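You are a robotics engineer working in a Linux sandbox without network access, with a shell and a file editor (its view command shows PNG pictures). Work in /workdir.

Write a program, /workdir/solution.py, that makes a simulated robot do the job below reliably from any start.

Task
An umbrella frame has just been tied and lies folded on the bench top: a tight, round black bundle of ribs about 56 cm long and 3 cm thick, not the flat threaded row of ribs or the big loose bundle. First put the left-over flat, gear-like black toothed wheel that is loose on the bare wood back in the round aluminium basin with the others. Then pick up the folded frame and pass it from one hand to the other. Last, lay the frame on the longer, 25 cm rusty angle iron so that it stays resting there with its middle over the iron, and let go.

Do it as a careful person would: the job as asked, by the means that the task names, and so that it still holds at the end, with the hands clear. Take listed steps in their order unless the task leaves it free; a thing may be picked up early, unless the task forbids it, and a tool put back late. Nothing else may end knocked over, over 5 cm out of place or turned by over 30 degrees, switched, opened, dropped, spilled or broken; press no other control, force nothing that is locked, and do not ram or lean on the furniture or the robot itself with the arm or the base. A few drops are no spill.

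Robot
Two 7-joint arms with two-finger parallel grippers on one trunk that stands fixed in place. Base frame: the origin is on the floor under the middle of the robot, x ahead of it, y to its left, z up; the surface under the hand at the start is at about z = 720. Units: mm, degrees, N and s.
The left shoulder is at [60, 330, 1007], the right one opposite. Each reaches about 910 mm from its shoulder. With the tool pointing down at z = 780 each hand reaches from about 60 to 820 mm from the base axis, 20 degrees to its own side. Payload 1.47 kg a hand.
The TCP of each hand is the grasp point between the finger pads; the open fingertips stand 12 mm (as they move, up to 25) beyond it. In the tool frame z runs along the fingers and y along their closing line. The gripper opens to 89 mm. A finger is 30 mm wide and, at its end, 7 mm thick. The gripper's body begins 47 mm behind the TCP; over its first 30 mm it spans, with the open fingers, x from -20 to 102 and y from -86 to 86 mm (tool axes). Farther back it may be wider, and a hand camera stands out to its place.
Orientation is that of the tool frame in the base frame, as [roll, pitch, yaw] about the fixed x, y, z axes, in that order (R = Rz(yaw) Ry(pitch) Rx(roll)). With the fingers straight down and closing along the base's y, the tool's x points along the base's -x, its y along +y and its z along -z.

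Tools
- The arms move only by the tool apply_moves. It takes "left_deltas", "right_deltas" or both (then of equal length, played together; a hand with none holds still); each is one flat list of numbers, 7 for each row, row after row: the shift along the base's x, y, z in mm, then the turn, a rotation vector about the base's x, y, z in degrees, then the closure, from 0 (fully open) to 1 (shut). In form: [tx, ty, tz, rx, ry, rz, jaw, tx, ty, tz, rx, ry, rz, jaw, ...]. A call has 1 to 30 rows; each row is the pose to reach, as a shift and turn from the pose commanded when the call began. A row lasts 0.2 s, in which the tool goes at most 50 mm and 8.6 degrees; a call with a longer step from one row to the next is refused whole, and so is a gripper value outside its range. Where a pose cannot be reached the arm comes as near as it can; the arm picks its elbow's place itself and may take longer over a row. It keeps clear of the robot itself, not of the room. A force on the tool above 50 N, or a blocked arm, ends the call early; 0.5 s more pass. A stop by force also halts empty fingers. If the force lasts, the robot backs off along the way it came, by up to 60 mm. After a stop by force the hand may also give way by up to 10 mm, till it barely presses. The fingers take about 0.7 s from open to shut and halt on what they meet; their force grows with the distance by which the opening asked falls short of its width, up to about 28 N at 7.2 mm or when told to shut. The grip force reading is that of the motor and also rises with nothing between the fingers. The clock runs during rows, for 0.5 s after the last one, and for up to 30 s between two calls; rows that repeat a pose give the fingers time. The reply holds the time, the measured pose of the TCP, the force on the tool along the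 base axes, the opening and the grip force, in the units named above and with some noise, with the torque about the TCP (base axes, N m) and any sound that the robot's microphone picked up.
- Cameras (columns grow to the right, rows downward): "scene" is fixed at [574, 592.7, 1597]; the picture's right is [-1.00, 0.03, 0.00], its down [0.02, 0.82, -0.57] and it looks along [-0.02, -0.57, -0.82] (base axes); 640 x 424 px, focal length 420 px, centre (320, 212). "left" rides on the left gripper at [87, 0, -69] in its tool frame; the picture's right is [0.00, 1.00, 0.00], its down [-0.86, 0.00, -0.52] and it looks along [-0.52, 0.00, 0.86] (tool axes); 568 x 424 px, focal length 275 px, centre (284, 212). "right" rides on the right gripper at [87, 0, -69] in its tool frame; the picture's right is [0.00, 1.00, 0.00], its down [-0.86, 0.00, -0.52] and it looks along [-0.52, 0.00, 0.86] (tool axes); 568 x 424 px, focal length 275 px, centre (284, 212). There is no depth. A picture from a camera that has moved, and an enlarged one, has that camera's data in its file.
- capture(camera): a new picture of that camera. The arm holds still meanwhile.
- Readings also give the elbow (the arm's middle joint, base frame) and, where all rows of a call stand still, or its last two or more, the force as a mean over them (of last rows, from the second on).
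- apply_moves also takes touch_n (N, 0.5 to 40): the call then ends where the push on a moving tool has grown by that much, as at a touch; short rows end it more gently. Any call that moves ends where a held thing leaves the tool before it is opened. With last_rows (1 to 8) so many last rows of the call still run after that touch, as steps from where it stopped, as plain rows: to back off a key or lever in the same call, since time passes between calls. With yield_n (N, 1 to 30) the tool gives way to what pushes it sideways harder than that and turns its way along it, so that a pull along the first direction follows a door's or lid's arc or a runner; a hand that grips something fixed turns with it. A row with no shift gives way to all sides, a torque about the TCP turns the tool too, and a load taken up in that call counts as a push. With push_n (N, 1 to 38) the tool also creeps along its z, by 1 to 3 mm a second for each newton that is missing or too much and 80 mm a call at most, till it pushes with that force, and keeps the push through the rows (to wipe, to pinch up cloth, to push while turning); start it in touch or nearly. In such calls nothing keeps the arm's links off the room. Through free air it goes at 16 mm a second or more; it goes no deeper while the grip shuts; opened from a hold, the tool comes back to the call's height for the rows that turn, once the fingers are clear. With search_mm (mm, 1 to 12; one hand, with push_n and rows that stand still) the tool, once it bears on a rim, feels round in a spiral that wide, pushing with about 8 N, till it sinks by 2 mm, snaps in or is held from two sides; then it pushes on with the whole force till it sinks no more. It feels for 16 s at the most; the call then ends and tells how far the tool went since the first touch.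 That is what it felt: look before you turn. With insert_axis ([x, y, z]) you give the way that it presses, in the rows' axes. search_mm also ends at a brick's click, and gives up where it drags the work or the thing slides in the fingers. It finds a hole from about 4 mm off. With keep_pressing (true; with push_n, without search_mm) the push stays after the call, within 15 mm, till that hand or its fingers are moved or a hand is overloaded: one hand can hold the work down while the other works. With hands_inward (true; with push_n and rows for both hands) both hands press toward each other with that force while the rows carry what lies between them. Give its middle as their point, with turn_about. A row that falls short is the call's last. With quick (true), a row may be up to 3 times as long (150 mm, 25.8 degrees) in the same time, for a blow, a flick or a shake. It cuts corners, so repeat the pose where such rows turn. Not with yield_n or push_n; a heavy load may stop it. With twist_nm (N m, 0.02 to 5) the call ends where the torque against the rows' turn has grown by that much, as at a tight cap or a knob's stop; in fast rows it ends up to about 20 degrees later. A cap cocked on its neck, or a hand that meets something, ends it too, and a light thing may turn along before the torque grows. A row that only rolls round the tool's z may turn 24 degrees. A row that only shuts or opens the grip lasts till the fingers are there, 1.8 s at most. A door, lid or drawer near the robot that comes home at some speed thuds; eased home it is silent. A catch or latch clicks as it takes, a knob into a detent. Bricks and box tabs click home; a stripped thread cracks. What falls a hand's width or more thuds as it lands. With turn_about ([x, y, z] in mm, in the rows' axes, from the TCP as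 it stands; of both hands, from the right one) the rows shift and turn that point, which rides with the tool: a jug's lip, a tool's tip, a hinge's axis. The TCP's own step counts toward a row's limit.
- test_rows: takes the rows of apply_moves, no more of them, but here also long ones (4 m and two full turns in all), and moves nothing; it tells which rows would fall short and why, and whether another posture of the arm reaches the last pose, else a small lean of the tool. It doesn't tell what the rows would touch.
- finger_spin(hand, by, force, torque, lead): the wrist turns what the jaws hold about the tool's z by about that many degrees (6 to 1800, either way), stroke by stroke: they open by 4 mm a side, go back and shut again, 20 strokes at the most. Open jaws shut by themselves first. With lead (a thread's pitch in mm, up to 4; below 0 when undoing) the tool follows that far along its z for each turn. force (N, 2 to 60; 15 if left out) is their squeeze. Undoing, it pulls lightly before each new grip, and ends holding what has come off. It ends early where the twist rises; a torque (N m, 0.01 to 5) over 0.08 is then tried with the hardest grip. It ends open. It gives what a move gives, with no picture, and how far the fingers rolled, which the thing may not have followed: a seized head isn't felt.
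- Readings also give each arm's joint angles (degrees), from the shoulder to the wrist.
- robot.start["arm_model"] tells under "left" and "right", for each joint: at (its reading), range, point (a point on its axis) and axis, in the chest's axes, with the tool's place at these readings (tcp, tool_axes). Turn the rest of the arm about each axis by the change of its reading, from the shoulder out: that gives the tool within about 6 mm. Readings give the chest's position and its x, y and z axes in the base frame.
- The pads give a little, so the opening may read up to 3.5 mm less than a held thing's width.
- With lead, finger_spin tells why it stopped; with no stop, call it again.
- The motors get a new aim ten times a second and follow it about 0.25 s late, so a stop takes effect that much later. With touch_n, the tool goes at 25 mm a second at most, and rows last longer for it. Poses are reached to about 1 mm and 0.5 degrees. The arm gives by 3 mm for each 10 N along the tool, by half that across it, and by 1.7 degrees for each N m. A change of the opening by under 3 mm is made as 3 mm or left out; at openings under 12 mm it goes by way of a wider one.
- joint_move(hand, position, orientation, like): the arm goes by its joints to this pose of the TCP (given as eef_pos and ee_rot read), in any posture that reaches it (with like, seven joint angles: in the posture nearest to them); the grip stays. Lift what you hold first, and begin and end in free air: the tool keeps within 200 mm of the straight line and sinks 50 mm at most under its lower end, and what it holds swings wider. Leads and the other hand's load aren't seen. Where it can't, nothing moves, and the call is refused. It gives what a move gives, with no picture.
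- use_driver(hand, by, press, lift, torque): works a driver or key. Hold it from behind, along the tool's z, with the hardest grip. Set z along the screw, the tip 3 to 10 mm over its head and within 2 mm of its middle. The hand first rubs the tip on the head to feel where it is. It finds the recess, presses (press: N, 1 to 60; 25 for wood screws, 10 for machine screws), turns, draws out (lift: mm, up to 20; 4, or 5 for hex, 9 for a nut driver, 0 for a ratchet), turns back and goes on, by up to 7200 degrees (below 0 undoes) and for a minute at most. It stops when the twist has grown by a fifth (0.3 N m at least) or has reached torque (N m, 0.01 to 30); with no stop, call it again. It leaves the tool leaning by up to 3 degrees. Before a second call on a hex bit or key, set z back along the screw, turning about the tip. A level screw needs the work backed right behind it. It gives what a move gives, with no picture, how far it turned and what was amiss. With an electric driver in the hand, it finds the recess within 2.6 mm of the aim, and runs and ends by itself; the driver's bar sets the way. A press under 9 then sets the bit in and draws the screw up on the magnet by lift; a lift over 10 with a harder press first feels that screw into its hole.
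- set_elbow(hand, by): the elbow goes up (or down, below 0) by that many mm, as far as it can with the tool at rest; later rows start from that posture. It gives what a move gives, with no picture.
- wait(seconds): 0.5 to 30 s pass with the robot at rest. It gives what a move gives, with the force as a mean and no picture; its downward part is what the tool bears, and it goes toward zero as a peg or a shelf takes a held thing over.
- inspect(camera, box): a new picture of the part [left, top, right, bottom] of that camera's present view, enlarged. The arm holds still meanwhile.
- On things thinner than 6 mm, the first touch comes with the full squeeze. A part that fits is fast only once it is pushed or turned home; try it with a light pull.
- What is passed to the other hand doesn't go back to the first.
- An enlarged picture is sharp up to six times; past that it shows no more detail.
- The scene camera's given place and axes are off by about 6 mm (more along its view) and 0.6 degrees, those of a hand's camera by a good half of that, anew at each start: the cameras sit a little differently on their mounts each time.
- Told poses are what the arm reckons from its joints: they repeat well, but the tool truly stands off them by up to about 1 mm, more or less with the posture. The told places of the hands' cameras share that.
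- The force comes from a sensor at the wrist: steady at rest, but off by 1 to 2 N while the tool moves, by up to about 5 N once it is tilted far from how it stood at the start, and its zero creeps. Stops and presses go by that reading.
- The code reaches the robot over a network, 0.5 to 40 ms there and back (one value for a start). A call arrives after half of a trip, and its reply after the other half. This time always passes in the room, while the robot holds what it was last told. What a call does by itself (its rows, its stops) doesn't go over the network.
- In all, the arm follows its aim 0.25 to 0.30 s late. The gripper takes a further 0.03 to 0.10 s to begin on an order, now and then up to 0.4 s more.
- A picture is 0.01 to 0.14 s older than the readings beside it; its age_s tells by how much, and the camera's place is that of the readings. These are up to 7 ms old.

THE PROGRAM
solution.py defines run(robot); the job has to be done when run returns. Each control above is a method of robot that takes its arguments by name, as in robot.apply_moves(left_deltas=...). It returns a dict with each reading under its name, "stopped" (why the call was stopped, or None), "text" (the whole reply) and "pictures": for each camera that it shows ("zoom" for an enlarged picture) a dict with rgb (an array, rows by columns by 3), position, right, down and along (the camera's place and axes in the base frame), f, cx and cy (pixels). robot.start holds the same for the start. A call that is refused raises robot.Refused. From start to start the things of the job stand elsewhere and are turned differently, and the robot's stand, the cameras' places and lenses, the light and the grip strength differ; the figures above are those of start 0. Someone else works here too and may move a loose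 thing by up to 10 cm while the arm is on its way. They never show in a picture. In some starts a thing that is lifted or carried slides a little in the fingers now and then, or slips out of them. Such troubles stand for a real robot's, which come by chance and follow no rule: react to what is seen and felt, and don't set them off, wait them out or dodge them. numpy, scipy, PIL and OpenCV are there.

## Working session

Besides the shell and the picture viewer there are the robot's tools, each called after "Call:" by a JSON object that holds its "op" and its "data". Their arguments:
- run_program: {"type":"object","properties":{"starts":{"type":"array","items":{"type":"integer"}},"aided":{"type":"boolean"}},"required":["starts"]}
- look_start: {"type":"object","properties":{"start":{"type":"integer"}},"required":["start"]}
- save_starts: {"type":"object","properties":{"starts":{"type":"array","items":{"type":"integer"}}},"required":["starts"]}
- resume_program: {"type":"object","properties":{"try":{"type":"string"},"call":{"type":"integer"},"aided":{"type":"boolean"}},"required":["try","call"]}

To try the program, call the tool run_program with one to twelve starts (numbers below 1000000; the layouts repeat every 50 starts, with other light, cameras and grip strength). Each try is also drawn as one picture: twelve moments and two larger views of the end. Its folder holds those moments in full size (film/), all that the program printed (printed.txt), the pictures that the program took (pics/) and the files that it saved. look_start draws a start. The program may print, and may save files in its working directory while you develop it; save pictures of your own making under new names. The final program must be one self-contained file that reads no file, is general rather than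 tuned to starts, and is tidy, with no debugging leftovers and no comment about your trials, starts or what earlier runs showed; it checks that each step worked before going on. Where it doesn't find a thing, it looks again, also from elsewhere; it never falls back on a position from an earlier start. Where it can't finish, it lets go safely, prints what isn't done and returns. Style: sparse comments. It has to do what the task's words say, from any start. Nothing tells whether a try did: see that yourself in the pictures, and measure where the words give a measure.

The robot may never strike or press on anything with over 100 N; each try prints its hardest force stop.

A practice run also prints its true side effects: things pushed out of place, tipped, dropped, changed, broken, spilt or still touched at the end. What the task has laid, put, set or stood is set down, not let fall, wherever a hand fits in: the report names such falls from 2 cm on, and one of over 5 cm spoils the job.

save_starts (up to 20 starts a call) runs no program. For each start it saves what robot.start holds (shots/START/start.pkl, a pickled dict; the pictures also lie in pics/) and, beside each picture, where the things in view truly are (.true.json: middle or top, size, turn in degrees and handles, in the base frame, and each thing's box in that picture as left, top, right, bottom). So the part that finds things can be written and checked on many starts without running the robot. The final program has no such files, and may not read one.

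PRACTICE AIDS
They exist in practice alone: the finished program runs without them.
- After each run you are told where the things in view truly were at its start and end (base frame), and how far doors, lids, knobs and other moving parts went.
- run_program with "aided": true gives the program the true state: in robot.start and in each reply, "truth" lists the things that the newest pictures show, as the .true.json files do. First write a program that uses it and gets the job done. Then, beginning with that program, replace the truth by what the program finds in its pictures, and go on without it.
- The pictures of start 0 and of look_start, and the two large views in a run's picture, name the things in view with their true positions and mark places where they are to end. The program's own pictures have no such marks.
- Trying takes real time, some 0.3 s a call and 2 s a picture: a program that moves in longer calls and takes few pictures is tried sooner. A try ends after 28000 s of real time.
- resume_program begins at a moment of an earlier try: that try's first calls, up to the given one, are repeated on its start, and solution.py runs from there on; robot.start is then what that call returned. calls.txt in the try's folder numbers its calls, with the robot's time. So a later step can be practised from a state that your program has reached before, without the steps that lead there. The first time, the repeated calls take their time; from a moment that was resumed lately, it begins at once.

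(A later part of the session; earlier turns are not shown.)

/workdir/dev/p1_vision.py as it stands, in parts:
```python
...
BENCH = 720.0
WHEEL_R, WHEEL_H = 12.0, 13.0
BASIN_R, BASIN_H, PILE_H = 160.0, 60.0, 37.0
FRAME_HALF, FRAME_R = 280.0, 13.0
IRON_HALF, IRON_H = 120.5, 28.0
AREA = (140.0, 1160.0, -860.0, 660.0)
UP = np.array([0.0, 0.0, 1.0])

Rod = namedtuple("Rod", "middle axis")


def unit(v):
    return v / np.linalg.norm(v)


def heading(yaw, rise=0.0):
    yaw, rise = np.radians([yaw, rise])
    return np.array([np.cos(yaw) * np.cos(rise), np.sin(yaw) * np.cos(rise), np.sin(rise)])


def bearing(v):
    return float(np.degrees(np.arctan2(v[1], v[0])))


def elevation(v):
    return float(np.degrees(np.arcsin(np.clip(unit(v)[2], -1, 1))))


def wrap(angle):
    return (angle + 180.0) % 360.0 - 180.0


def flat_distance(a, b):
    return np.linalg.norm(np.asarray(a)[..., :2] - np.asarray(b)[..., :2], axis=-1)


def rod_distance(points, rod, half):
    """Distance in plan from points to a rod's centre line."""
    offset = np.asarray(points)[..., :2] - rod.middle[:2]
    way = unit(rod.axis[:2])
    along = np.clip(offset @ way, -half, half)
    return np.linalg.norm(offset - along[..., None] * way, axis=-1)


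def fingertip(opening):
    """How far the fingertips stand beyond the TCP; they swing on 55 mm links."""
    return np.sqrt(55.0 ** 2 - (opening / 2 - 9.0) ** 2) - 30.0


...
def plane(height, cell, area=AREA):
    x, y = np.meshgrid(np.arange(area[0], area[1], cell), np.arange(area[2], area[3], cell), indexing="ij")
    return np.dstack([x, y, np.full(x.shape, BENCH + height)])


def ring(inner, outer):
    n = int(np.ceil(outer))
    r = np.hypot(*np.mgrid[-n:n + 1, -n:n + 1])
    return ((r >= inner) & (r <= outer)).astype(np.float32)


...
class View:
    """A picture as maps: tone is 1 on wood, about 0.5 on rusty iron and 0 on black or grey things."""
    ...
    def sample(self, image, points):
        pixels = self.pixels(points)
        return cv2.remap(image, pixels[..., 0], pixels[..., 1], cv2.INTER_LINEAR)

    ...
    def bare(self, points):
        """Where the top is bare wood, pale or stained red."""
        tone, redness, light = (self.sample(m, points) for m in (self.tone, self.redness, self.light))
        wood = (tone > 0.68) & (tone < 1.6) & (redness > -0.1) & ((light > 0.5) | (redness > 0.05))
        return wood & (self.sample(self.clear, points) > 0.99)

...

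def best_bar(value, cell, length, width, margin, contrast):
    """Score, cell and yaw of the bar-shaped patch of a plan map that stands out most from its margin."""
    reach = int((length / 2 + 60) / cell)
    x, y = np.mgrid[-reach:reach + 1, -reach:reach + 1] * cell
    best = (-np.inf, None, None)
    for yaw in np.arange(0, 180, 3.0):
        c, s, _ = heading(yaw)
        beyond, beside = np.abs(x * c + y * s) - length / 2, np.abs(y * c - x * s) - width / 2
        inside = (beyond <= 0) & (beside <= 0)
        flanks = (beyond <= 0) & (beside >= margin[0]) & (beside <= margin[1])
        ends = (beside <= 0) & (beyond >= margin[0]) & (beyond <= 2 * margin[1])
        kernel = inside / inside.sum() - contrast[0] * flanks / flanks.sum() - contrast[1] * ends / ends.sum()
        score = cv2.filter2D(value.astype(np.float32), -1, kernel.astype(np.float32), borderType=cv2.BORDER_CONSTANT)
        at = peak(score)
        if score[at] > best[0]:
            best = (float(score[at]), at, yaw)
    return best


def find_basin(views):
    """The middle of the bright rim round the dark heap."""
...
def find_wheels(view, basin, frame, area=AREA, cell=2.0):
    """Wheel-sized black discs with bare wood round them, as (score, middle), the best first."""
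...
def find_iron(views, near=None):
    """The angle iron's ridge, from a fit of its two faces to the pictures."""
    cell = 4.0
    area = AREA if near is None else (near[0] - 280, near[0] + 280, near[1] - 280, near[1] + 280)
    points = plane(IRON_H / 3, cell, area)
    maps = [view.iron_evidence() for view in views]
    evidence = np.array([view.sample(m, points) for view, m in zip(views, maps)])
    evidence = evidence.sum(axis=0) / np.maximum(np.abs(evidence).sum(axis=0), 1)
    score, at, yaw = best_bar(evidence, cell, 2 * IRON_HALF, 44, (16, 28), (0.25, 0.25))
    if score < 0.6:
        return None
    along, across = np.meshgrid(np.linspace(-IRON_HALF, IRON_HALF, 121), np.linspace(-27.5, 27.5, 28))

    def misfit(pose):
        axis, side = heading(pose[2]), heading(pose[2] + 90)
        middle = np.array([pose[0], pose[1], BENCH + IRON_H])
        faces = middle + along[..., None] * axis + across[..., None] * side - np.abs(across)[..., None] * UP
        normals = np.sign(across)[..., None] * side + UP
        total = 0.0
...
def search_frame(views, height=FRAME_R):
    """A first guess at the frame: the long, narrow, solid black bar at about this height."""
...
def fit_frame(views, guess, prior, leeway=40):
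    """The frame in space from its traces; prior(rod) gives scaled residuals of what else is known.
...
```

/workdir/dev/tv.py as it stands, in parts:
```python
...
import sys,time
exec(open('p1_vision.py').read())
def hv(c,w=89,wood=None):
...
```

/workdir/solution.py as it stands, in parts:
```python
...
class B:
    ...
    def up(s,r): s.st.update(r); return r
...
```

View /workdir/dev/g1.png

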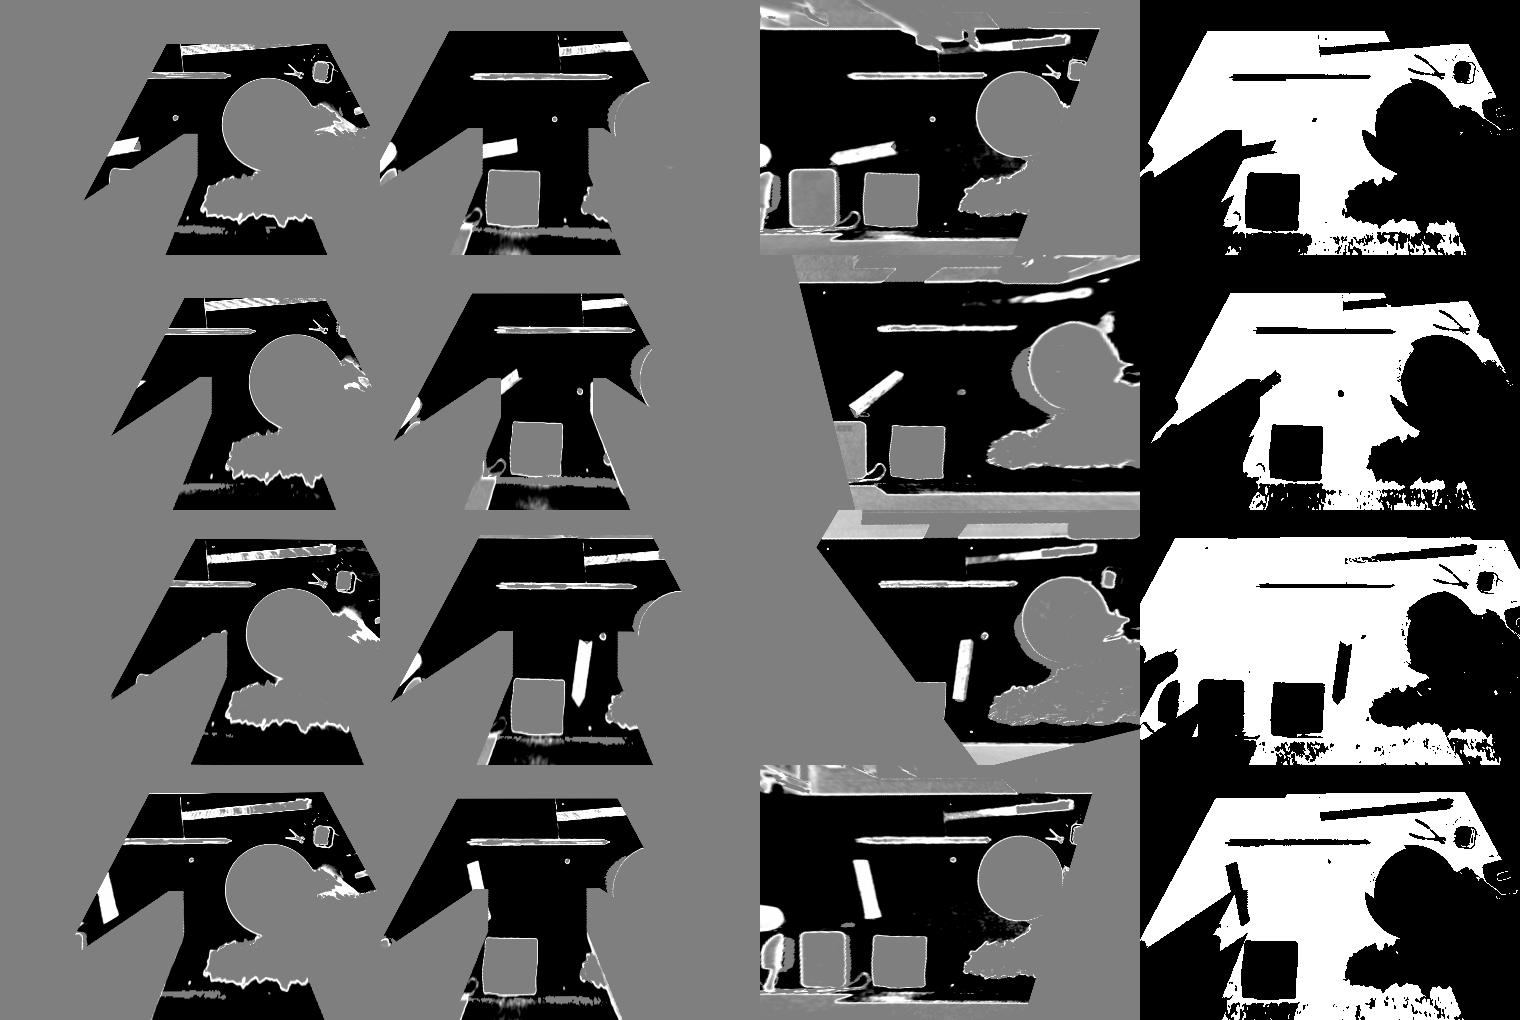

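```bash
cd /workdir/dev; python3 - <<'E'
s=open('p1_vision.py').read()
a=s.index('        rusty = '); b=s.index('def best_bar')
s=s[:a]+'        return (evidence * self.clear * (self.light > 0.25)).astype(np.float32)\n\n\n'+s[b:]
s=s.replace("    if score < 0.6:\n","    if score < (1.1 if near is None else 0.7):\n")
s=s.replace('''    points = plane(IRON_H / 3, cell, area)''','''    points = plane(IRON_H / 3, cell, area)''')
s=s.replace("area = AREA if near is None else (near[0] - 280, near[0] + 280, near[1] - 280, near[1] + 280)","area = AREA if near is None else around(near, 280)")
s=s.replace('''def ring(inner''','''def around(point, reach):
    return point[0] - reach, point[0] + reach, point[1] - reach, point[1] + reach


def ring(inner''')
s=s.replace('''Rod = namedtuple("Rod", "middle axis")''','''Rod = namedtuple("Rod", "middle axis")
Pose = namedtuple("Pose", "point axes")


class Failure(Exception):
    pass''')
open('p1_vision.py','w').write(s)
E
cat > p2_plan.py <<'E'


# ---------------------------------------------------------------- planning

SHOULDERS = {"left": np.array([60.0, 330.0, 1007.0]), "right": np.array([60.0, -330.0, 1007.0])}
SIDE = {"left": 1, "right": -1}
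OTHER = {"left": "right", "right": "left"}
REACH = 626.0
WHEEL_OPENING, FRAME_OPENING = 46.0, 48.0
GRIP_OFFSET, GRIP_DEPTH = 70.0, 7.0
OVERHANG = 9.0


def tool(yaw, pitch=0.0, roll=0.0):
    return Rotation.from_euler("xyz", [180 + roll, pitch, yaw], degrees=True).as_matrix()


def raised(pose, by):
    return Pose(pose.point + by * UP, pose.axes)


def stretch(hand, pose):
    """Distance from the shoulder to the wrist."""
    arm = pose.point - 247 * pose.axes[:, 2] - SHOULDERS[hand]
    along = arm @ pose.axes[:, 2]
    return float(np.hypot(along, np.sqrt(max(arm @ arm - along ** 2, 0)) - 76))


def twist(hand, pose):
    """Roughly the last joint's angle; its dead zone is where the camera side faces the shoulder."""
    return wrap(bearing(pose.axes[:, 0]) - bearing(pose.point - SHOULDERS[hand]))


def hand_outline(pose, opening):
    """Points on the underside of the fingers, the body and the camera."""
    tip, half = fingertip(opening), opening / 2
    points = [(x, side * y, z) for x in (-15, 0, 15) for side in (-1, 1)
              for y, z in ((half, tip), (half + 7, tip), (half + 14, tip - 18), (half + 28, -15), (half + 42, -47))]
    points += [(x, y, -47) for x in (60, 102) for y in (-20, 20)]
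    return pose.point + np.array(points) @ pose.axes.T


def lowest_tip(pose, opening):
    corners = [(x, side * (opening / 2 + 3), fingertip(opening)) for x in (-15, 15) for side in (-1, 1)]
    return float((pose.point + np.array(corners) @ pose.axes.T)[:, 2].min())


def to_tool(rod, pose):
    axis = rod.axis @ pose.axes
    return Rod((rod.middle - pose.point) @ pose.axes, -axis if axis[0] > 0 else axis)


def from_tool(grip, pose):
    return Rod(pose.point + pose.axes @ grip.middle, pose.axes @ grip.axis)


def holding_pose(grip, rod, roll=0.0):
    """The hand's pose that puts a held frame at rod, whose axis points from the hand to the middle."""
    own = unit(np.cross([0, 0, 1], -grip.axis))
    level = Rotation.from_rotvec(rod.axis * roll, degrees=True).apply(unit(np.cross(UP, rod.axis)))
    axes = (np.array([rod.axis, level, np.cross(rod.axis, level)]).T
            @ np.array([grip.axis, own, np.cross(grip.axis, own)]))
    return Pose(rod.middle - axes @ grip.middle, axes)


def gripping_pose(rod, offset, pitch=0.0, roll=0.0):
    """The hand's pose round the frame, offset from its middle against its axis, clear of the bench."""
    axis = heading(180, 0) @ Rotation.from_euler("y", pitch, degrees=True).as_matrix()
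    pose = holding_pose(Rod(np.array([0, 0, GRIP_DEPTH]) + offset * axis, axis), rod, roll)
    short = BENCH + 2.5 - min(lowest_tip(pose, width) for width in (2 * FRAME_R, FRAME_OPENING))
    return Pose(pose.point + max(short, 0) / pose.axes[2, 2] * pose.axes[:, 2], pose.axes)


class Bench:
    """What stands on the bench, as heights with sloping skirts."""

    CELL, SLOPE, CLUTTER = 4.0, 2.0, 55.0

    def __init__(self):
        self.points = plane(0, self.CELL)
        self.flat = np.zeros(self.points.shape[:2], bool)
        self.clutter, self.front = None, None
        self.basin = self.frame = self.iron = None

    def chart(self, views, wheel=None):
        for view in views:
            cloth = (view.sample(view.tone, self.points) < -0.6) & (view.sample(view.light, self.points) > 0.3)
            self.flat |= view.bare(self.points) | cloth
        for rod, half, radius in ((self.frame, FRAME_HALF, 26), (self.iron, IRON_HALF, 46)):
            if rod is not None:
                self.flat |= rod_distance(self.points, rod, half) < radius
        if wheel is not None:
            self.flat |= flat_distance(self.points, wheel) < 22
        flat = cv2.morphologyEx(self.flat.astype(np.uint8), cv2.MORPH_CLOSE, np.ones((2, 2), np.uint8))
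        first = int(np.argmax(flat.sum(axis=1) * self.CELL > 300))
        self.front = self.points[first, 0, 0]
        flat[:first + 2] = 1
        gap = cv2.distanceTransform(flat, cv2.DIST_L2, 5) * self.CELL
        self.clutter = np.maximum(self.CLUTTER - 1.5 * self.SLOPE * gap, 0)

    def height(self, points, frame=True, iron=True):
        cells = np.rint((points[:, :2] - [AREA[0], AREA[2]]) / self.CELL).astype(int)
        heights = [self.clutter[tuple(cells.clip(0, np.array(self.clutter.shape) - 1).T)],
                   np.where(points[:, 0] < self.front, 25.0, 0.0)]
        shapes = [(300, flat_distance(points, shoulder) - 85, 10) for shoulder in SHOULDERS.values()]
        shapes += [(300, points[:, 0] - 80, 10), (BASIN_H + 8, flat_distance(points, self.basin) - BASIN_R, 3)]
        if frame and self.frame is not None:
            rise = (points[:, :2] - self.frame.middle[:2]) @ self.frame.axis[:2] * self.frame.axis[2]
            top = self.frame.middle[2] + rise + FRAME_R - BENCH
            shapes.append((top, rod_distance(points, self.frame, FRAME_HALF) - FRAME_R, self.SLOPE))
        if iron and self.iron is not None:
            shapes.append((IRON_H + 2, rod_distance(points, self.iron, IRON_HALF), 1))
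        heights += [top - slope * np.maximum(distance, 0) for top, distance, slope in shapes]
        return BENCH + np.max(heights, axis=0)

    def intrusion(self, points, **things):
        depth = np.maximum(self.height(points, **things) - points[:, 2], 0)
        return float(depth.max() + 2 * depth.mean())


def strain(hand, pose):
    """A cost for poses near the end of the arm's reach or of the wrist's turn."""
    far = max(stretch(hand, pose), stretch(hand, raised(pose, 60))) - REACH
    return (max(far + 25, 0) / 25) ** 2 + 2 * max(far, 0) + (max(abs(twist(hand, pose)) - 150, 0) / 12) ** 2


def pinch_pose(point, yaw, pitch):
    """The fingers round a wheel that rests at this point."""
    pose = Pose(point, tool(yaw, pitch))
    lift = point[2] + 2.0 - lowest_tip(pose, 2 * WHEEL_R)
    centre = point + WHEEL_H / 2 * UP
    return Pose(centre + (lift - WHEEL_H / 2) / pose.axes[2, 2] * pose.axes[:, 2], pose.axes)


def wheel_grasps(bench, hand, wheel):
    """(cost, pose) for ways to pinch the wheel; the hand leans only so that both tips stay level."""
    options = []
    for yaw in range(-180, 180, 10):
        for pitch in (0, -8, 8, -16, 16, -23, 23, -30, 30):
            pose = pinch_pose(np.array([wheel[0], wheel[1], BENCH]), yaw, pitch)
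            cost = strain(hand, pose) + (pitch / 14) ** 2 + bench.intrusion(hand_outline(pose, WHEEL_OPENING)) / 2
            options.append((cost, pose))
    return options


def basin_poses(bench, hand):
    """(cost, pose) for ways to set the wheel on the heap."""
    options = []
    inward = heading(bearing(SHOULDERS[hand] - bench.basin))
    for off_centre in (0, 35, 70):
        spot = np.array([*bench.basin[:2], BENCH + PILE_H]) + off_centre * inward
        for yaw in range(-180, 180, 10):
            for pitch in (0, -8, 8, -16, 16, -23, 23):
                pose = pinch_pose(spot, yaw, pitch)
                options.append((strain(hand, pose) + (pitch / 14) ** 2 + (off_centre / 70) ** 2, pose))
    return options


def frame_grasps(bench, hand, passing):
    """(cost, pose) for ways to take the frame where it lies."""
    options = []
    for sign in (-1, 1):
        rod = Rod(bench.frame.middle, sign * bench.frame.axis)
        for offset in (GRIP_OFFSET, GRIP_OFFSET - 15, GRIP_OFFSET + 15, GRIP_OFFSET + 30):
            for pitch in (0, 8, 16):
                for roll in (0, -8, 8, -16, 16):
                    pose = gripping_pose(rod, offset, pitch, roll)
                    cost = strain(hand, pose) + ((offset - GRIP_OFFSET) / 20) ** 2 + (pitch / 8) ** 2 + (roll / 8) ** 2
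                    cost += bench.intrusion(hand_outline(pose, FRAME_OPENING), frame=False) / 3
                    if passing:
                        cost += 2 * (1 + SIDE[hand] * rod.axis[1])
                    options.append((cost, pose))
    return options


def resting_rod(iron, shift, skew, way):
    """The frame across the ridge, its middle just on the side whose end lies on the bench; axis uphill."""
    rise = np.degrees(np.arcsin(IRON_H / (FRAME_HALF + OVERHANG - 10)))
    axis = heading(bearing(iron.axis) + 90 * way + skew, rise)
    return Rod(iron.middle + shift * iron.axis + FRAME_R * UP - OVERHANG * axis, axis)


def lay_options(bench, hand, grip):
    """(cost, pose, (shift, skew, way), sign, roll) for ways to lay the held frame across the iron."""
    stations = np.linspace(-FRAME_HALF - 12, FRAME_HALF + 12, 40)[:, None]
    options = []
    for shift in (0, -20, 20, -40, 40, -60, 60):
        for skew in range(-50, 51, 5):
            for way in (-1, 1):
                rod = resting_rod(bench.iron, shift, skew, way)
                side = heading(bearing(rod.axis) + 90)
                belly = np.vstack([rod.middle + stations * rod.axis + across * side for across in (-20, 0, 20)])
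                cost = (skew / 25) ** 2 + (skew / 42) ** 6 + (shift / 25) ** 2
                cost += bench.intrusion(belly - (FRAME_R - 2) * UP, frame=False, iron=False) / 4
                cost += 50 * (belly[0, 0] < bench.front + 20)
                for sign in (-1, 1):
                    for roll in (0, -8, 8, -16, 16):
                        pose = holding_pose(grip, Rod(rod.middle, sign * rod.axis), roll)
                        options.append((cost + strain(hand, pose) + (roll / 9) ** 2, pose, (shift, skew, way), sign, roll))
    return options
E
cat > p3_arms.py <<'E'


# ---------------------------------------------------------------- moving

class Arms:
    def __init__(self, robot):
        self.robot = robot
        self.state = dict(robot.start)
        self.jaw = {hand: 1 - min(self.width(hand) / 89, 1) for hand in SIDE}
        self.wood = {}
        self.first_views = {camera: self.view(camera, picture) for camera, picture in robot.start["pictures"].items()}

    def view(self, camera, picture):
        hand = (*self.pose(camera), self.width(camera)) if camera in SIDE else None
        view = View(picture, hand, self.wood.get(camera))
        self.wood[camera] = view.wood
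        return view

    def look(self, camera):
        return self.view(camera, self.robot.capture(camera=camera)["pictures"][camera])

    def pose(self, hand):
        axes = Rotation.from_euler("xyz", self.state[hand + "_ee_rot"], degrees=True).as_matrix()
        return Pose(np.array(self.state[hand + "_eef_pos"], float), axes)

    def width(self, hand):
        return self.state[hand + "_grip_width"]

    def yaw(self, hand):
        """The tool's yaw, counted on through full turns as the last joint has it."""
        pose = self.pose(hand)
        guess = bearing(pose.point - SHOULDERS[hand]) + SIDE[hand] * self.state[hand + "_joint angles"][6]
        return guess + wrap(bearing(pose.axes[:, 0]) - guess)

    def yaw_for(self, hand, pose, start):
        """The pose's yaw within the wrist's range; in the dead zone, on the side nearer to start."""
        centre = bearing(pose.point - SHOULDERS[hand])
        angle = twist(hand, pose)
        return min((centre + angle + turn for turn in (-360, 0, 360) if abs(angle + turn) <= 188),
                   key=lambda yaw: abs(yaw - start))

    def turn_to(self, hand, pose):
        return abs(self.yaw_for(hand, pose, self.yaw(hand)) - self.yaw(hand))

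    def path(self, hand, goals, step, turn):
        """Poses a row apart through the goals, eased at both ends of each leg."""
        here, yaw, poses = self.pose(hand), self.yaw(hand), []
        for goal in goals:
            angles = []
            for pose, pose_yaw in ((here, yaw), (goal, self.yaw_for(hand, goal, yaw))):
                roll, pitch, _ = Rotation.from_matrix(pose.axes).as_euler("xyz", degrees=True)
                angles.append(np.array([pose_yaw, pitch, wrap(roll - 180)]))
            change = angles[1] - angles[0]
            rows = max(np.linalg.norm(goal.point - here.point) / step, np.abs(change).sum() / turn)
            speeds = np.ones(int(np.ceil(rows)) + 1)
            speeds[[0, -1]] = 0.5
            for part in np.cumsum(speeds) / speeds.sum():
                poses.append(Pose(here.point + part * (goal.point - here.point), tool(*(angles[0] + part * change))))
            here, yaw = goal, angles[1][0]
        return poses

    def rows(self, hand, poses):
        here, rows, last = self.pose(hand), [], np.zeros(3)
        for pose in poses:
            turn = Rotation.from_matrix(pose.axes @ here.axes.T).as_rotvec(degrees=True)
            if np.linalg.norm(turn - last) > 180:
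                turn = turn - 360 * unit(turn)
            rows += [*(pose.point - here.point), *turn, self.jaw[hand]]
            last = turn
        return [float(value) for value in rows]

    def can_reach(self, hand, *goals):
        poses = self.path(hand, goals, 250, 40)
        reply = self.robot.test_rows(**{hand + "_deltas": self.rows(hand, poses[:30])})
        return not any("fall short" in key for key in reply)

    def follow(self, paths, **limits):
        """Runs the paths together; False if something stopped them."""
        length = max(len(poses) for poses in paths.values())
        paths = {hand: poses + poses[-1:] * (length - len(poses)) for hand, poses in paths.items()}
        for first in range(0, length, 30):
            deltas = {hand + "_deltas": self.rows(hand, poses[first:first + 30]) for hand, poses in paths.items()}
            try:
                reply = self.robot.apply_moves(**deltas, **limits)
            except self.robot.Refused:
                return False
            self.state.update(reply)
            if reply["stopped"]:
                return False
        return True

    def is_at(self, hand, goal):
        pose = self.pose(hand)
        turn = Rotation.from_matrix(pose.axes @ goal.axes.T).magnitude()
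        return np.linalg.norm(pose.point - goal.point) < 4 and np.degrees(turn) < 2.5

    def move(self, hand, *goals, opening=None, step=40.0, turn=7.5):
        if opening is not None:
            self.jaw[hand] = 1 - opening / 89
        return self.follow({hand: self.path(hand, goals, step, turn)}) and self.is_at(hand, goals[-1])

    def move_both(self, goals):
        return self.follow({hand: self.path(hand, [goal], 40, 7.5) for hand, goal in goals.items()})

    def feel(self, hand, goal, force, step=4.0):
        """Goes toward the goal; True if it touched something on the way."""
        return not self.follow({hand: self.path(hand, [goal], step, 2)}, touch_n=force)

    def set_fingers(self, hand, opening):
        self.jaw[hand] = 1 - opening / 89
        self.state.update(self.robot.apply_moves(**{hand + "_deltas": [0, 0, 0, 0, 0, 0, self.jaw[hand]] * 3}))
        return self.width(hand)

    def settle(self, seconds=0.5):
        self.state.update(self.robot.wait(seconds=seconds))

    def route(self, hand, goal, height):
        """Up, over at this height or more, and down."""
        here = self.pose(hand)
        turning = self.turn_to(hand, goal) > 15
        if flat_distance(here.point, goal.point) < 20 and not turning:
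            return [goal]
        ends = [raised(pose, max(height - pose.point[2], 0)) for pose in (here, goal)]
        return [*ends, goal]

    def choose(self, hand, options, height):
        """The cheapest of (cost, pose, ...) that the arm can get to."""
        options = sorted(options, key=lambda option: option[0])[:400]
        options.sort(key=lambda option: option[0] + self.turn_to(hand, option[1]) / 200)
        refused = []
        for option in options:
            pose = option[1]
            if any(abs(twist(hand, pose) - twist(hand, other)) < 8 and pose.axes[:, 2] @ other.axes[:, 2] > 0.995
                   for other in refused):
                continue
            if self.can_reach(hand, *self.route(hand, pose, height)):
                return option
            refused.append(pose)
            if len(refused) == 12:
                break
        return None
E
cat > p4_job.py <<'E'


# ---------------------------------------------------------------- the job

TRAVEL, CARRY = BENCH + 150, BENCH + 115
HANDOVER = np.array([480.0, -150.0, BENCH + 105])
POSTS = {"left": Pose(np.array([360.0, 80.0, 1100.0]), tool(180)),
         "right": Pose(np.array([360.0, -340.0, 1100.0]), tool(180))}
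SURVEYS = [((360, 80, 1100), (360, -340, 1100)), ((590, 150, 1050), (610, -270, 1050)),
           ((520, -30, 1050), (560, -480, 1050)), ((400, 330, 1100), (400, -110, 1100))]
PARKING = {"left": Pose(np.array([380.0, 280.0, 1050.0]), tool(180)),
           "right": Pose(np.array([380.0, -420.0, 1050.0]), tool(180))}


class Job:
    def __init__(self, robot):
        self.arms = Arms(robot)
        self.bench = Bench()
        self.wheel = None
        self.grip = None
        self.todo = ["the wheel is not in the basin", "the frame is not passed over", "the frame is not on the iron"]

    # Looking about

    def clear_up(self, hand):
        here = self.arms.pose(hand)
        if here.point[2] < TRAVEL:
            self.arms.move(hand, raised(here, TRAVEL - here.point[2]))

    def survey(self, wanted):
        """Looks over the bench from more and more places until wanted() holds."""
        arms, bench, views = self.arms, self.bench, []
        for hand in SIDE:
            self.clear_up(hand)
            arms.jaw[hand] = 0.0
        for number, places in enumerate(SURVEYS):
            arms.move_both({hand: Pose(np.array(place, float), tool(180)) for hand, place in zip(SIDE, places)})
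            views += [arms.look(hand) for hand in SIDE]
            if number == 0:
                continue
            basin = find_basin(views)
            bench.basin = bench.basin if basin is None else basin
            bench.iron = find_iron(views) or bench.iron
            bench.frame = self.locate_frame(views)
            if bench.basin is None:
                continue
            wheels = [wheel for view in views for wheel in find_wheels(view, bench.basin, bench.frame)]
            score, wheel = max(wheels, key=lambda found: found[0], default=(0, None))
            self.wheel = wheel if score > 0.75 else None
            bench.chart(views, self.wheel)
            if wanted():
                return True
        return False

    @staticmethod
    def locate_frame(views):
        score, guess = search_frame(views)
        fit = fit_frame(views, guess, on_bench) if score > 0.3 else None
        return fit[0] if fit and fit[1] else None

    def park(self, hand):
        self.clear_up(hand)
        self.arms.move(hand, PARKING[hand])

    def hover(self, hand, pose, by, opening=None, height=TRAVEL):
        return self.arms.move(hand, *self.arms.route(hand, raised(pose, by), height), opening=opening)

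    # The wheel

    def holds_wheel(self, hand):
        return 7 < self.arms.width(hand) < 30

    def return_wheel(self):
        bench = self.bench
        if not self.survey(lambda: self.wheel is not None and bench.frame and bench.iron) and self.wheel is None:
            raise Failure("no loose wheel or no basin in sight")
        for _ in range(5):
            costs = {hand: sum(min(option[0] for option in options)
                               for options in (wheel_grasps(bench, hand, self.wheel), basin_poses(bench, hand)))
                     for hand in SIDE}
            hand = min(costs, key=costs.get)
            self.park(OTHER[hand])
            taken = self.take_wheel(hand)
            placed = taken and self.set_wheel_down(hand)
            self.survey(lambda: bench.frame and (placed or self.wheel is not None))
            if taken and self.wheel is None:
                return
            if self.wheel is None:
                raise Failure("the wheel is out of sight")
        raise Failure("the wheel could not be moved")

    def sight_wheel(self, hand):
        """Looks for the wheel under the hand, then from higher up."""
        for lift in (0, 110):
            if lift:
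                self.arms.move(hand, raised(self.arms.pose(hand), lift))
            view = self.arms.look(hand)
            found = find_wheels(view, self.bench.basin, self.bench.frame, around(self.wheel, 170), 1.0)
            if found and found[0][0] > 0.7:
                self.wheel = found[0][1]
                self.bench.chart([view], self.wheel)
                return True
        return False

    def take_wheel(self, hand):
        arms = self.arms
        for _ in range(6):
            aim = self.wheel
            option = arms.choose(hand, wheel_grasps(self.bench, hand, aim), TRAVEL)
            if option is None:
                return False
            pose = option[1]
            self.hover(hand, pose, 45, WHEEL_OPENING)
            if not self.sight_wheel(hand):
                return False
            if flat_distance(aim, self.wheel) > 14 or not arms.is_at(hand, raised(pose, 45)):
                continue
            pose = Pose(pose.point + self.wheel - aim, pose.axes)
            arms.move(hand, raised(pose, 20))
            arms.feel(hand, pose, 4)
            if arms.pose(hand).point[2] < pose.point[2] + 4:
                arms.set_fingers(hand, 0)
            arms.move(hand, raised(pose, 45), step=15)
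            if arms.jaw[hand] == 1 and self.holds_wheel(hand):
                return True
        return False

    def set_wheel_down(self, hand):
        arms, bench = self.arms, self.bench
        for _ in range(3):
            option = arms.choose(hand, basin_poses(bench, hand), CARRY)
            if option is None:
                break
            pose = option[1]
            self.hover(hand, pose, 45, height=CARRY)
            if not self.holds_wheel(hand):
                return False
            basin = find_basin([arms.look(hand)])
            if basin is not None and flat_distance(basin, bench.basin) > 25:
                bench.basin = basin
            elif arms.is_at(hand, raised(pose, 45)):
                arms.feel(hand, raised(pose, -PILE_H), 2, step=3)
                held = self.holds_wheel(hand)
                arms.set_fingers(hand, 34)
                self.clear_up(hand)
                return held
        raise Failure("the basin is out of reach")

    # The frame

    def holds_frame(self, hand):
        return self.arms.jaw[hand] == 1 and 20 < self.arms.width(hand) < 32

    def take_frame(self, hand, passing):
        arms, bench = self.arms, self.bench
        watcher = OTHER[hand]
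        arms.move(watcher, POSTS[watcher] if passing else PARKING[watcher])
        for _ in range(5):
            option = arms.choose(hand, frame_grasps(bench, hand, passing), TRAVEL)
            if option is None:
                return False
            pose, aim = option[1], bench.frame
            self.hover(hand, pose, 45, FRAME_OPENING)
            views = [arms.look(hand), arms.look(watcher)]
            fit = fit_frame(views, aim, lambda rod: same_height(rod, aim), leeway=130)
            if fit is None:
                return False
            bench.frame = fit[0]
            before, now = to_tool(aim, pose), to_tool(bench.frame, pose)
            if np.linalg.norm(now.middle - before.middle) > 15 or now.axis @ before.axis < 0.995:
                continue
            near = fit_frame(views[:1], bench.frame, lambda rod: same_height(rod, aim), leeway=24)
            now = to_tool(near[0], pose) if near else now
            beside = now.middle[1] - now.middle[0] * now.axis[1] / now.axis[0]
            turned = Rotation.from_rotvec([0, 0, np.arctan(now.axis[1] / now.axis[0])]).as_matrix()
            pose = Pose(pose.point + beside * pose.axes[:, 1], pose.axes @ turned)
            arms.move(hand, raised(pose, 30))
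            arms.feel(hand, pose, 4)
            if arms.pose(hand).point[2] < pose.point[2] + 4:
                arms.set_fingers(hand, 0)
            if self.holds_frame(hand):
                grip = to_tool(bench.frame, arms.pose(hand))
                self.grip = Rod(grip.middle * [1, 0, 1], unit(grip.axis * [1, 0, 1]))
                return True
            arms.set_fingers(hand, FRAME_OPENING)
            arms.move(hand, raised(pose, 45))
        return False

    def measure_grip(self, hand, view):
        """Updates how the frame lies in the hand from another camera's picture."""
        pose, grip = self.arms.pose(hand), self.grip
        pinch = grip.middle - grip.middle[0] / grip.axis[0] * grip.axis

        def between_pads(rod):
            held = to_tool(rod, pose)
            at_pads = held.middle - held.middle[0] / held.axis[0] * held.axis
            return [at_pads[1] / 2, held.axis[1] * 100, (at_pads[2] - pinch[2]) / 4]

        fit = fit_frame([view], from_tool(grip, pose), between_pads, leeway=90)
        if fit:
            held = to_tool(fit[0], pose)
            axis = unit(held.axis * [1, 0, 1])
            at_pads = held.middle - held.middle[0] / held.axis[0] * held.axis
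            offset = (held.middle if fit[1] else grip.middle) @ axis
            self.grip = Rod(at_pads * [1, 0, 1] + (offset - at_pads @ axis) * axis, axis)
        return bool(fit and fit[1])

    def carry(self, hand, rod, roll=0.0):
        """Takes the held frame to rod, swinging it level about its middle, out over the open bench."""
        arms = self.arms
        now = from_tool(self.grip, arms.pose(hand))
        goals = [holding_pose(self.grip, rod, roll)]
        if flat_distance(now.middle, rod.middle) > 20 or arms.turn_to(hand, goals[0]) > 10:
            height = HANDOVER[2]
            goals[:0] = [raised(arms.pose(hand), max(height - now.middle[2], 0)),
                         raised(goals[0], max(height - rod.middle[2], 0))]
            if arms.turn_to(hand, goals[-1]) > 30:
                spot = np.array([520.0, np.clip(rod.middle[1], -250, 250), height])
                goals[1:1] = [holding_pose(self.grip, Rod(spot, heading(bearing(axis)))) for axis in (now.axis, rod.axis)]
        return arms.move(hand, *goals, step=25, turn=6) and self.holds_frame(hand)

    def pass_frame(self, giver):
        arms, taker = self.arms, OTHER[giver]
        toward = np.array([0.0, SIDE[taker], 0.0])
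        for _ in range(3):
            self.carry(giver, Rod(HANDOVER, toward))
            arms.move(taker, POSTS[taker])
            if not self.holds_frame(giver):
                return False
            self.measure_grip(giver, arms.look(taker))
            rod = from_tool(self.grip, arms.pose(giver))
            offset = max(GRIP_OFFSET, 2 * GRIP_OFFSET + self.grip.middle[0])
            pose = gripping_pose(Rod(rod.middle, -rod.axis), offset)
            aside = Pose(pose.point + 120 * toward + 110 * UP, pose.axes)
            if arms.move(taker, aside, raised(pose, 50), opening=FRAME_OPENING + 12):
                arms.feel(taker, pose, 3, step=5)
                if arms.is_at(taker, pose):
                    arms.set_fingers(taker, 0)
            if self.holds_frame(taker):
                self.grip = to_tool(rod, arms.pose(taker))
                self.grip = Rod(self.grip.middle * [1, 0, 1], unit(self.grip.axis * [1, 0, 1]))
                arms.set_fingers(giver, FRAME_OPENING + 12)
                here = arms.pose(giver)
                arms.move(giver, raised(here, 60), Pose(here.point - 150 * toward + 200 * UP, here.axes))
                return True
            arms.set_fingers(taker, FRAME_OPENING + 12)
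            arms.move(taker, raised(pose, 50), aside)
        return False

    def watch(self, watcher, rod, hand_at):
        """Takes the free hand to where it sees the frame from the side, well away from the working arm."""
        arms, options = self.arms, []
        shoulder = SHOULDERS[OTHER[watcher]]
        arm = Rod((shoulder + hand_at) / 2, hand_at - shoulder)
        for x in range(300, 700, 50):
            for y in range(-300, 301, 50):
                point = np.array([x, y, 1080.0])
                sight = rod.middle - point
                if rod_distance(point, arm, flat_distance(shoulder, hand_at) / 2) < 300:
                    continue
                if (y - hand_at[1]) * SIDE[watcher] < 100:
                    continue
                for swing in (-25, 0, 25):
                    pose = Pose(point, tool(bearing(-sight) + swing, np.clip(-elevation(sight) - 62, -20, 5) * -1))
                    aslant = abs(np.cross(unit(rod.axis[:2] @ np.eye(2, 3)), sight)[2])
                    cost = strain(watcher, pose) + np.linalg.norm(sight) / 100 - min(aslant, 330) / 60 + abs(swing) / 25
                    options.append((cost, pose))
        option = arms.choose(watcher, options, TRAVEL)
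        return option is not None and arms.move(watcher, option[1], opening=89)

    def lay_frame(self, hand):
        arms, bench, watcher = self.arms, self.bench, OTHER[hand]
        self.park(watcher)
        for _ in range(4):
            option = arms.choose(hand, lay_options(bench, hand, self.grip), CARRY)
            if option is None:
                raise Failure("the iron is out of reach")
            _, pose, spot, sign, roll = option
            aim, rest = bench.iron, resting_rod(bench.iron, *spot)
            self.carry(hand, Rod(rest.middle + 35 * UP, sign * rest.axis), roll)
            if not self.holds_frame(hand):
                return False
            self.watch(watcher, rest, pose.point)
            views = [arms.look(watcher), arms.look(hand)]
            self.measure_grip(hand, views[0])
            iron = find_iron(views, aim.middle)
            if iron is not None:
                bench.iron = Rod(iron.middle, iron.axis * np.sign(iron.axis @ aim.axis))
            if flat_distance(bench.iron.middle, aim.middle) > 20 or bench.iron.axis @ aim.axis < 0.99:
                self.park(watcher)
                continue
            rest = resting_rod(bench.iron, *spot)
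            pose = holding_pose(self.grip, Rod(rest.middle, sign * rest.axis), roll)
            if not (arms.move(hand, raised(pose, 18), step=15, turn=3) and self.holds_frame(hand)):
                if not self.holds_frame(hand):
                    return False
                continue
            arms.feel(hand, raised(pose, -12), 2.5, step=2)
            arms.set_fingers(hand, 40)
            here = arms.pose(hand)
            arms.move(hand, Pose(here.point - 45 * here.axes[:, 2], here.axes), step=12)
            bench.frame = rest
            return True
        return False

    def run(self):
        arms, bench = self.arms, self.bench
        self.return_wheel()
        self.todo.pop(0)
        if not (bench.frame and bench.iron):
            raise Failure("no frame or no iron in sight")
        taker = min(SIDE, key=lambda hand: flat_distance(SHOULDERS[hand], bench.iron.middle))
        giver = OTHER[taker]
        if not (self.take_frame(giver, True) and self.pass_frame(giver)):
            raise Failure("pass")
        self.todo.pop(0)
        if not self.lay_frame(taker):
            raise Failure("lay")
        self.clear_up(taker)
        self.survey(lambda: True)
        self.todo.pop(0)


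def same_height(rod, known):
    sign = np.sign(rod.axis @ known.axis)
    return [(rod.middle[2] - known.middle[2] + end * (sign * rod.axis[2] - known.axis[2])) / 2
            for end in (-FRAME_HALF, FRAME_HALF)]


def run(robot):
    job = Job(robot)
    try:
        job.run()
    except Failure as failure:
        print(f"Stopped, {failure}: {'; '.join(job.todo)}.")
E
cat > p9_debug.py <<'E'


# ---- debugging wrapper (dev only)
import functools, traceback, sys
np.set_printoptions(precision=1, suppress=True, linewidth=200)
_T={}; _LOG=[]
def _p(*a): _LOG.append(' '.join(str(x) for x in a).replace('array',''))
def _tf():
    t=_T.get('folded umbrella frame')
    return t and (t['centre'],t['yaw'],t['tilt'],t['foot_top_z'])
def _fmt(v):
    if isinstance(v,Rod): return 'Rod(%s y%.1f e%.1f)'%(v.middle,bearing(v.axis),elevation(v.axis))
    if isinstance(v,Pose): return 'Pose(%s %s)'%(v.point,Rotation.from_matrix(v.axes).as_euler('xyz',degrees=True).round())
    if isinstance(v,(tuple,list)): return '('+' '.join(_fmt(x) for x in v)+')'
    if isinstance(v,float): return '%.2f'%v
    if isinstance(v,View): return 'view'
    if callable(v): return 'fn'
    return str(v)
class _Spy:
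    def __init__(s,r): s._r=r; s.start=r.start; s.Refused=r.Refused; s.n=0; s.clock=0
    def __getattr__(s,name):
        f=getattr(s._r,name)
        def call(**kw):
            s.n+=1
            try: r=f(**kw)
            except s.Refused as e: _p('   REFUSED',name,e); raise
            s.clock=r.get('clock',s.clock)
            if name=='capture':
                for t in r.get('truth',[]): _T[t['name']]=t
            if r.get('stopped'): _p('   #%d stop'%s.n,r['stopped'][:110].replace('the force on the tool changed by as much as was asked; the commanded pose now lies on the row','touch'),r.get('left_eef_pos'),r.get('right_eef_pos'),r.get('left_grip_width'),r.get('right_grip_width'))
            for k in r:
                if 'short' in k or 'sound' in k or 'heard' in k: _p('   #%d'%s.n,name,k,str(r[k])[:150])
            return r
        return call
def _trace(cls,name,extra=None):
    f=getattr(cls,name)
    @functools.wraps(f)
    def g(self,*a,**k):
        r=f(self,*a,**k)
        _p('#%d t%.0f'%(_S.n,_S.clock),name,_fmt([x for x in a if not isinstance(x,list)]),'->',_fmt(r),extra(self,*a) if extra else '')
        return r
    setattr(cls,name,g)
_trace(Arms,'choose'); _trace(Arms,'set_fingers')
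_trace(Job,'survey',lambda j,*a:_fmt(('wheel',j.wheel,'basin',j.bench.basin,'frame',j.bench.frame,'iron',j.bench.iron,'front',j.bench.front)))
_trace(Job,'sight_wheel',lambda j,*a:(j.wheel,_T.get('fallen notch',{}).get('centre')))
for _n in ('take_wheel','set_wheel_down','pass_frame','lay_frame'): _trace(Job,_n)
_trace(Job,'take_frame',lambda j,*a:_fmt((j.bench.frame,j.grip,_tf())))
_trace(Job,'measure_grip',lambda j,h,*a:_fmt((j.grip,from_tool(j.grip,j.arms.pose(h)),_tf())))
for _n in ('check_frame',):
    if hasattr(Job,_n): _trace(Job,_n,lambda j,*a:_fmt((j.bench.frame,j.bench.iron,_tf())))
_run=run
def run(robot):
    global _S
    _S=_Spy(robot)
    try: _run(_S)
    except Exception: _p(traceback.format_exc()); print(traceback.format_exc()[-600:])
    f,i,w,b=(_T.get(n) for n in ('folded umbrella frame','angle iron rest','fallen notch','aluminium basin'))
    if f and i:
        d=np.array(f['centre'])-i['centre']
        m='END across %.1f along %.1f z %.0f skew %.0f tilt %s'%(d@heading(i['yaw']+90),d@heading(i['yaw']),f['centre'][2],wrap(2*(f['yaw']-i['yaw']-90))/2,f['tilt'])+(' wheel r %.0f z %.0f'%(flat_distance(w['centre'],b['centre']),w['centre'][2]) if w and b else '')
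        _p(m); print(m)
    open('log.txt','w').write('\n'.join(_LOG)+'\n')
E
cat > mk.sh <<'E'
cd /workdir/dev
cat p1_vision.py p2_plan.py p3_arms.py p4_job.py > final.py
if [ "$1" = final ]; then cp final.py ../solution.py; else cat final.py p9_debug.py $1 > ../solution.py; fi
python3 -c "import ast;ast.parse(open('/workdir/solution.py').read())"
E
sh mk.sh; cat > t3.py <<'E'
from tv import *
exec(open('final.py').read())
np.set_printoptions(precision=1,suppress=True,linewidth=200)
g=gripping_pose(Rod(np.array([500,0,800.]),np.array([0,1.,0])),70,16); print(g, to_tool(Rod(np.array([500,0,800.]),np.array([0,1.,0])),g))
print(pinch_pose(np.array([500,0,720.]),0,0),pinch_pose(np.array([500,0,720.]),0,20))
for s in (0, 2, 4, 5, 6, 8, 9, 12, 13, 15, 19, 25):
    V,S,T=views(s); b=Bench(); b.basin=find_basin(V); b.iron=find_iron(V); b.frame=Job.locate_frame(V)
    w=np.array(T['fallen notch']['centre'],float); b.chart(V,w); t0=time.time()
    m=lambda o:min(o,key=lambda x:x[0])
    e=lambda p:Rotation.from_matrix(p.axes).as_euler('xyz',degrees=True).round()
    o=m(lay_options(b,'right',Rod(np.array([-70,0,7.]),np.array([-1.,0,0]))))
    print(s,b.front,[(h,round(m(wheel_grasps(b,h,w))[0],1),round(m(basin_poses(b,h))[0],1)) for h in SIDE],round(m(frame_grasps(b,'left',True))[0],1),'lay %.1f'%o[0],o[2:],e(o[1]),'%.1f'%(time.time()-t0))
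E
python3 t3.py
```

```text
Pose(point=array([500. , -68.1, 806.7]), axes=array([[-0. , -1. ,  0. ],
       [-1. ,  0. , -0.3],
       [ 0.3, -0. , -1. ]])) Rod(middle=array([-67.3,   0. , -12.3]), axis=array([-1. ,  0. , -0.3]))
Pose(point=array([500. ,   0. , 746.9]), axes=array([[ 1.,  0.,  0.],
       [ 0., -1., -0.],
       [ 0.,  0., -1.]])) Pose(point=array([508.8,   0. , 750.5]), axes=array([[ 0.9,  0. , -0.3],
       [ 0. , -1. , -0. ],
       [-0.3,  0. , -0.9]]))
0 308.0 [('left', 41.5, 0.0), ('right', 1.3, 2.4)] 0.0 lay 0.1 ((0, 0, -1), -1, 0) [180.  -6.  47.] 0.5
2 220.0 [('left', 0.0, 0.0), ('right', 0.0, 1.4)] 0.0 lay 0.8 ((0, 20, -1), 1, 0) [-180.    6. -148.] 0.5
4 252.0 [('left', 0.0, 0.0), ('right', 0.0, 1.5)] 0.0 lay 0.1 ((0, 0, -1), -1, 0) [-180.   -6.   71.] 0.5
5 256.0 [('left', 0.0, 0.0), ('right', 0.0, 1.7)] 0.0 lay 0.1 ((0, 0, 1), 1, 0) [180.   6.   4.] 0.5
6 248.0 [('left', 0.0, 0.0), ('right', 0.0, 1.4)] 0.0 lay 0.1 ((0, 0, -1), -1, 0) [180.  -6. -66.] 0.5
8 304.0 [('left', 3.3, 0.0), ('right', 119.5, 3.8)] 0.0 lay 0.1 ((0, 0, -1), -1, 0) [180.  -6. -54.] 0.5
9 228.0 [('left', 0.0, 0.0), ('right', 0.0, 0.4)] 0.0 lay 2.3 ((20, -30, 1), -1, 0) [180.  -6.  65.] 0.5
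12 256.0 [('left', 0.0, 0.0), ('right', 0.0, 1.6)] 0.0 lay 0.1 ((0, -5, -1), 1, 0) [-180.    6.  166.] 0.5
13 252.0 [('left', 0.0, 0.0), ('right', 0.2, 2.4)] 0.0 lay 0.9 ((0, -5, -1), 1, -8) [-172.    6. -103.] 0.5
15 252.0 [('left', 0.0, 0.0), ('right', 0.0, 2.5)] 0.0 lay 0.1 ((0, 0, -1), -1, 0) [180.  -6.  66.] 0.5
19 228.0 [('left', 0.0, 0.0), ('right', 0.0, 0.8)] 0.0 lay 4.0 ((-20, 40, 1), -1, 0) [-180.   -6. -132.] 0.5
25 228.0 [('left', 4.6, 0.0), ('right', 4.6, 0.7)] 0.0 lay 0.1 ((0, 0, 1), -1, 0) [180.  -6. 146.] 0.5
```

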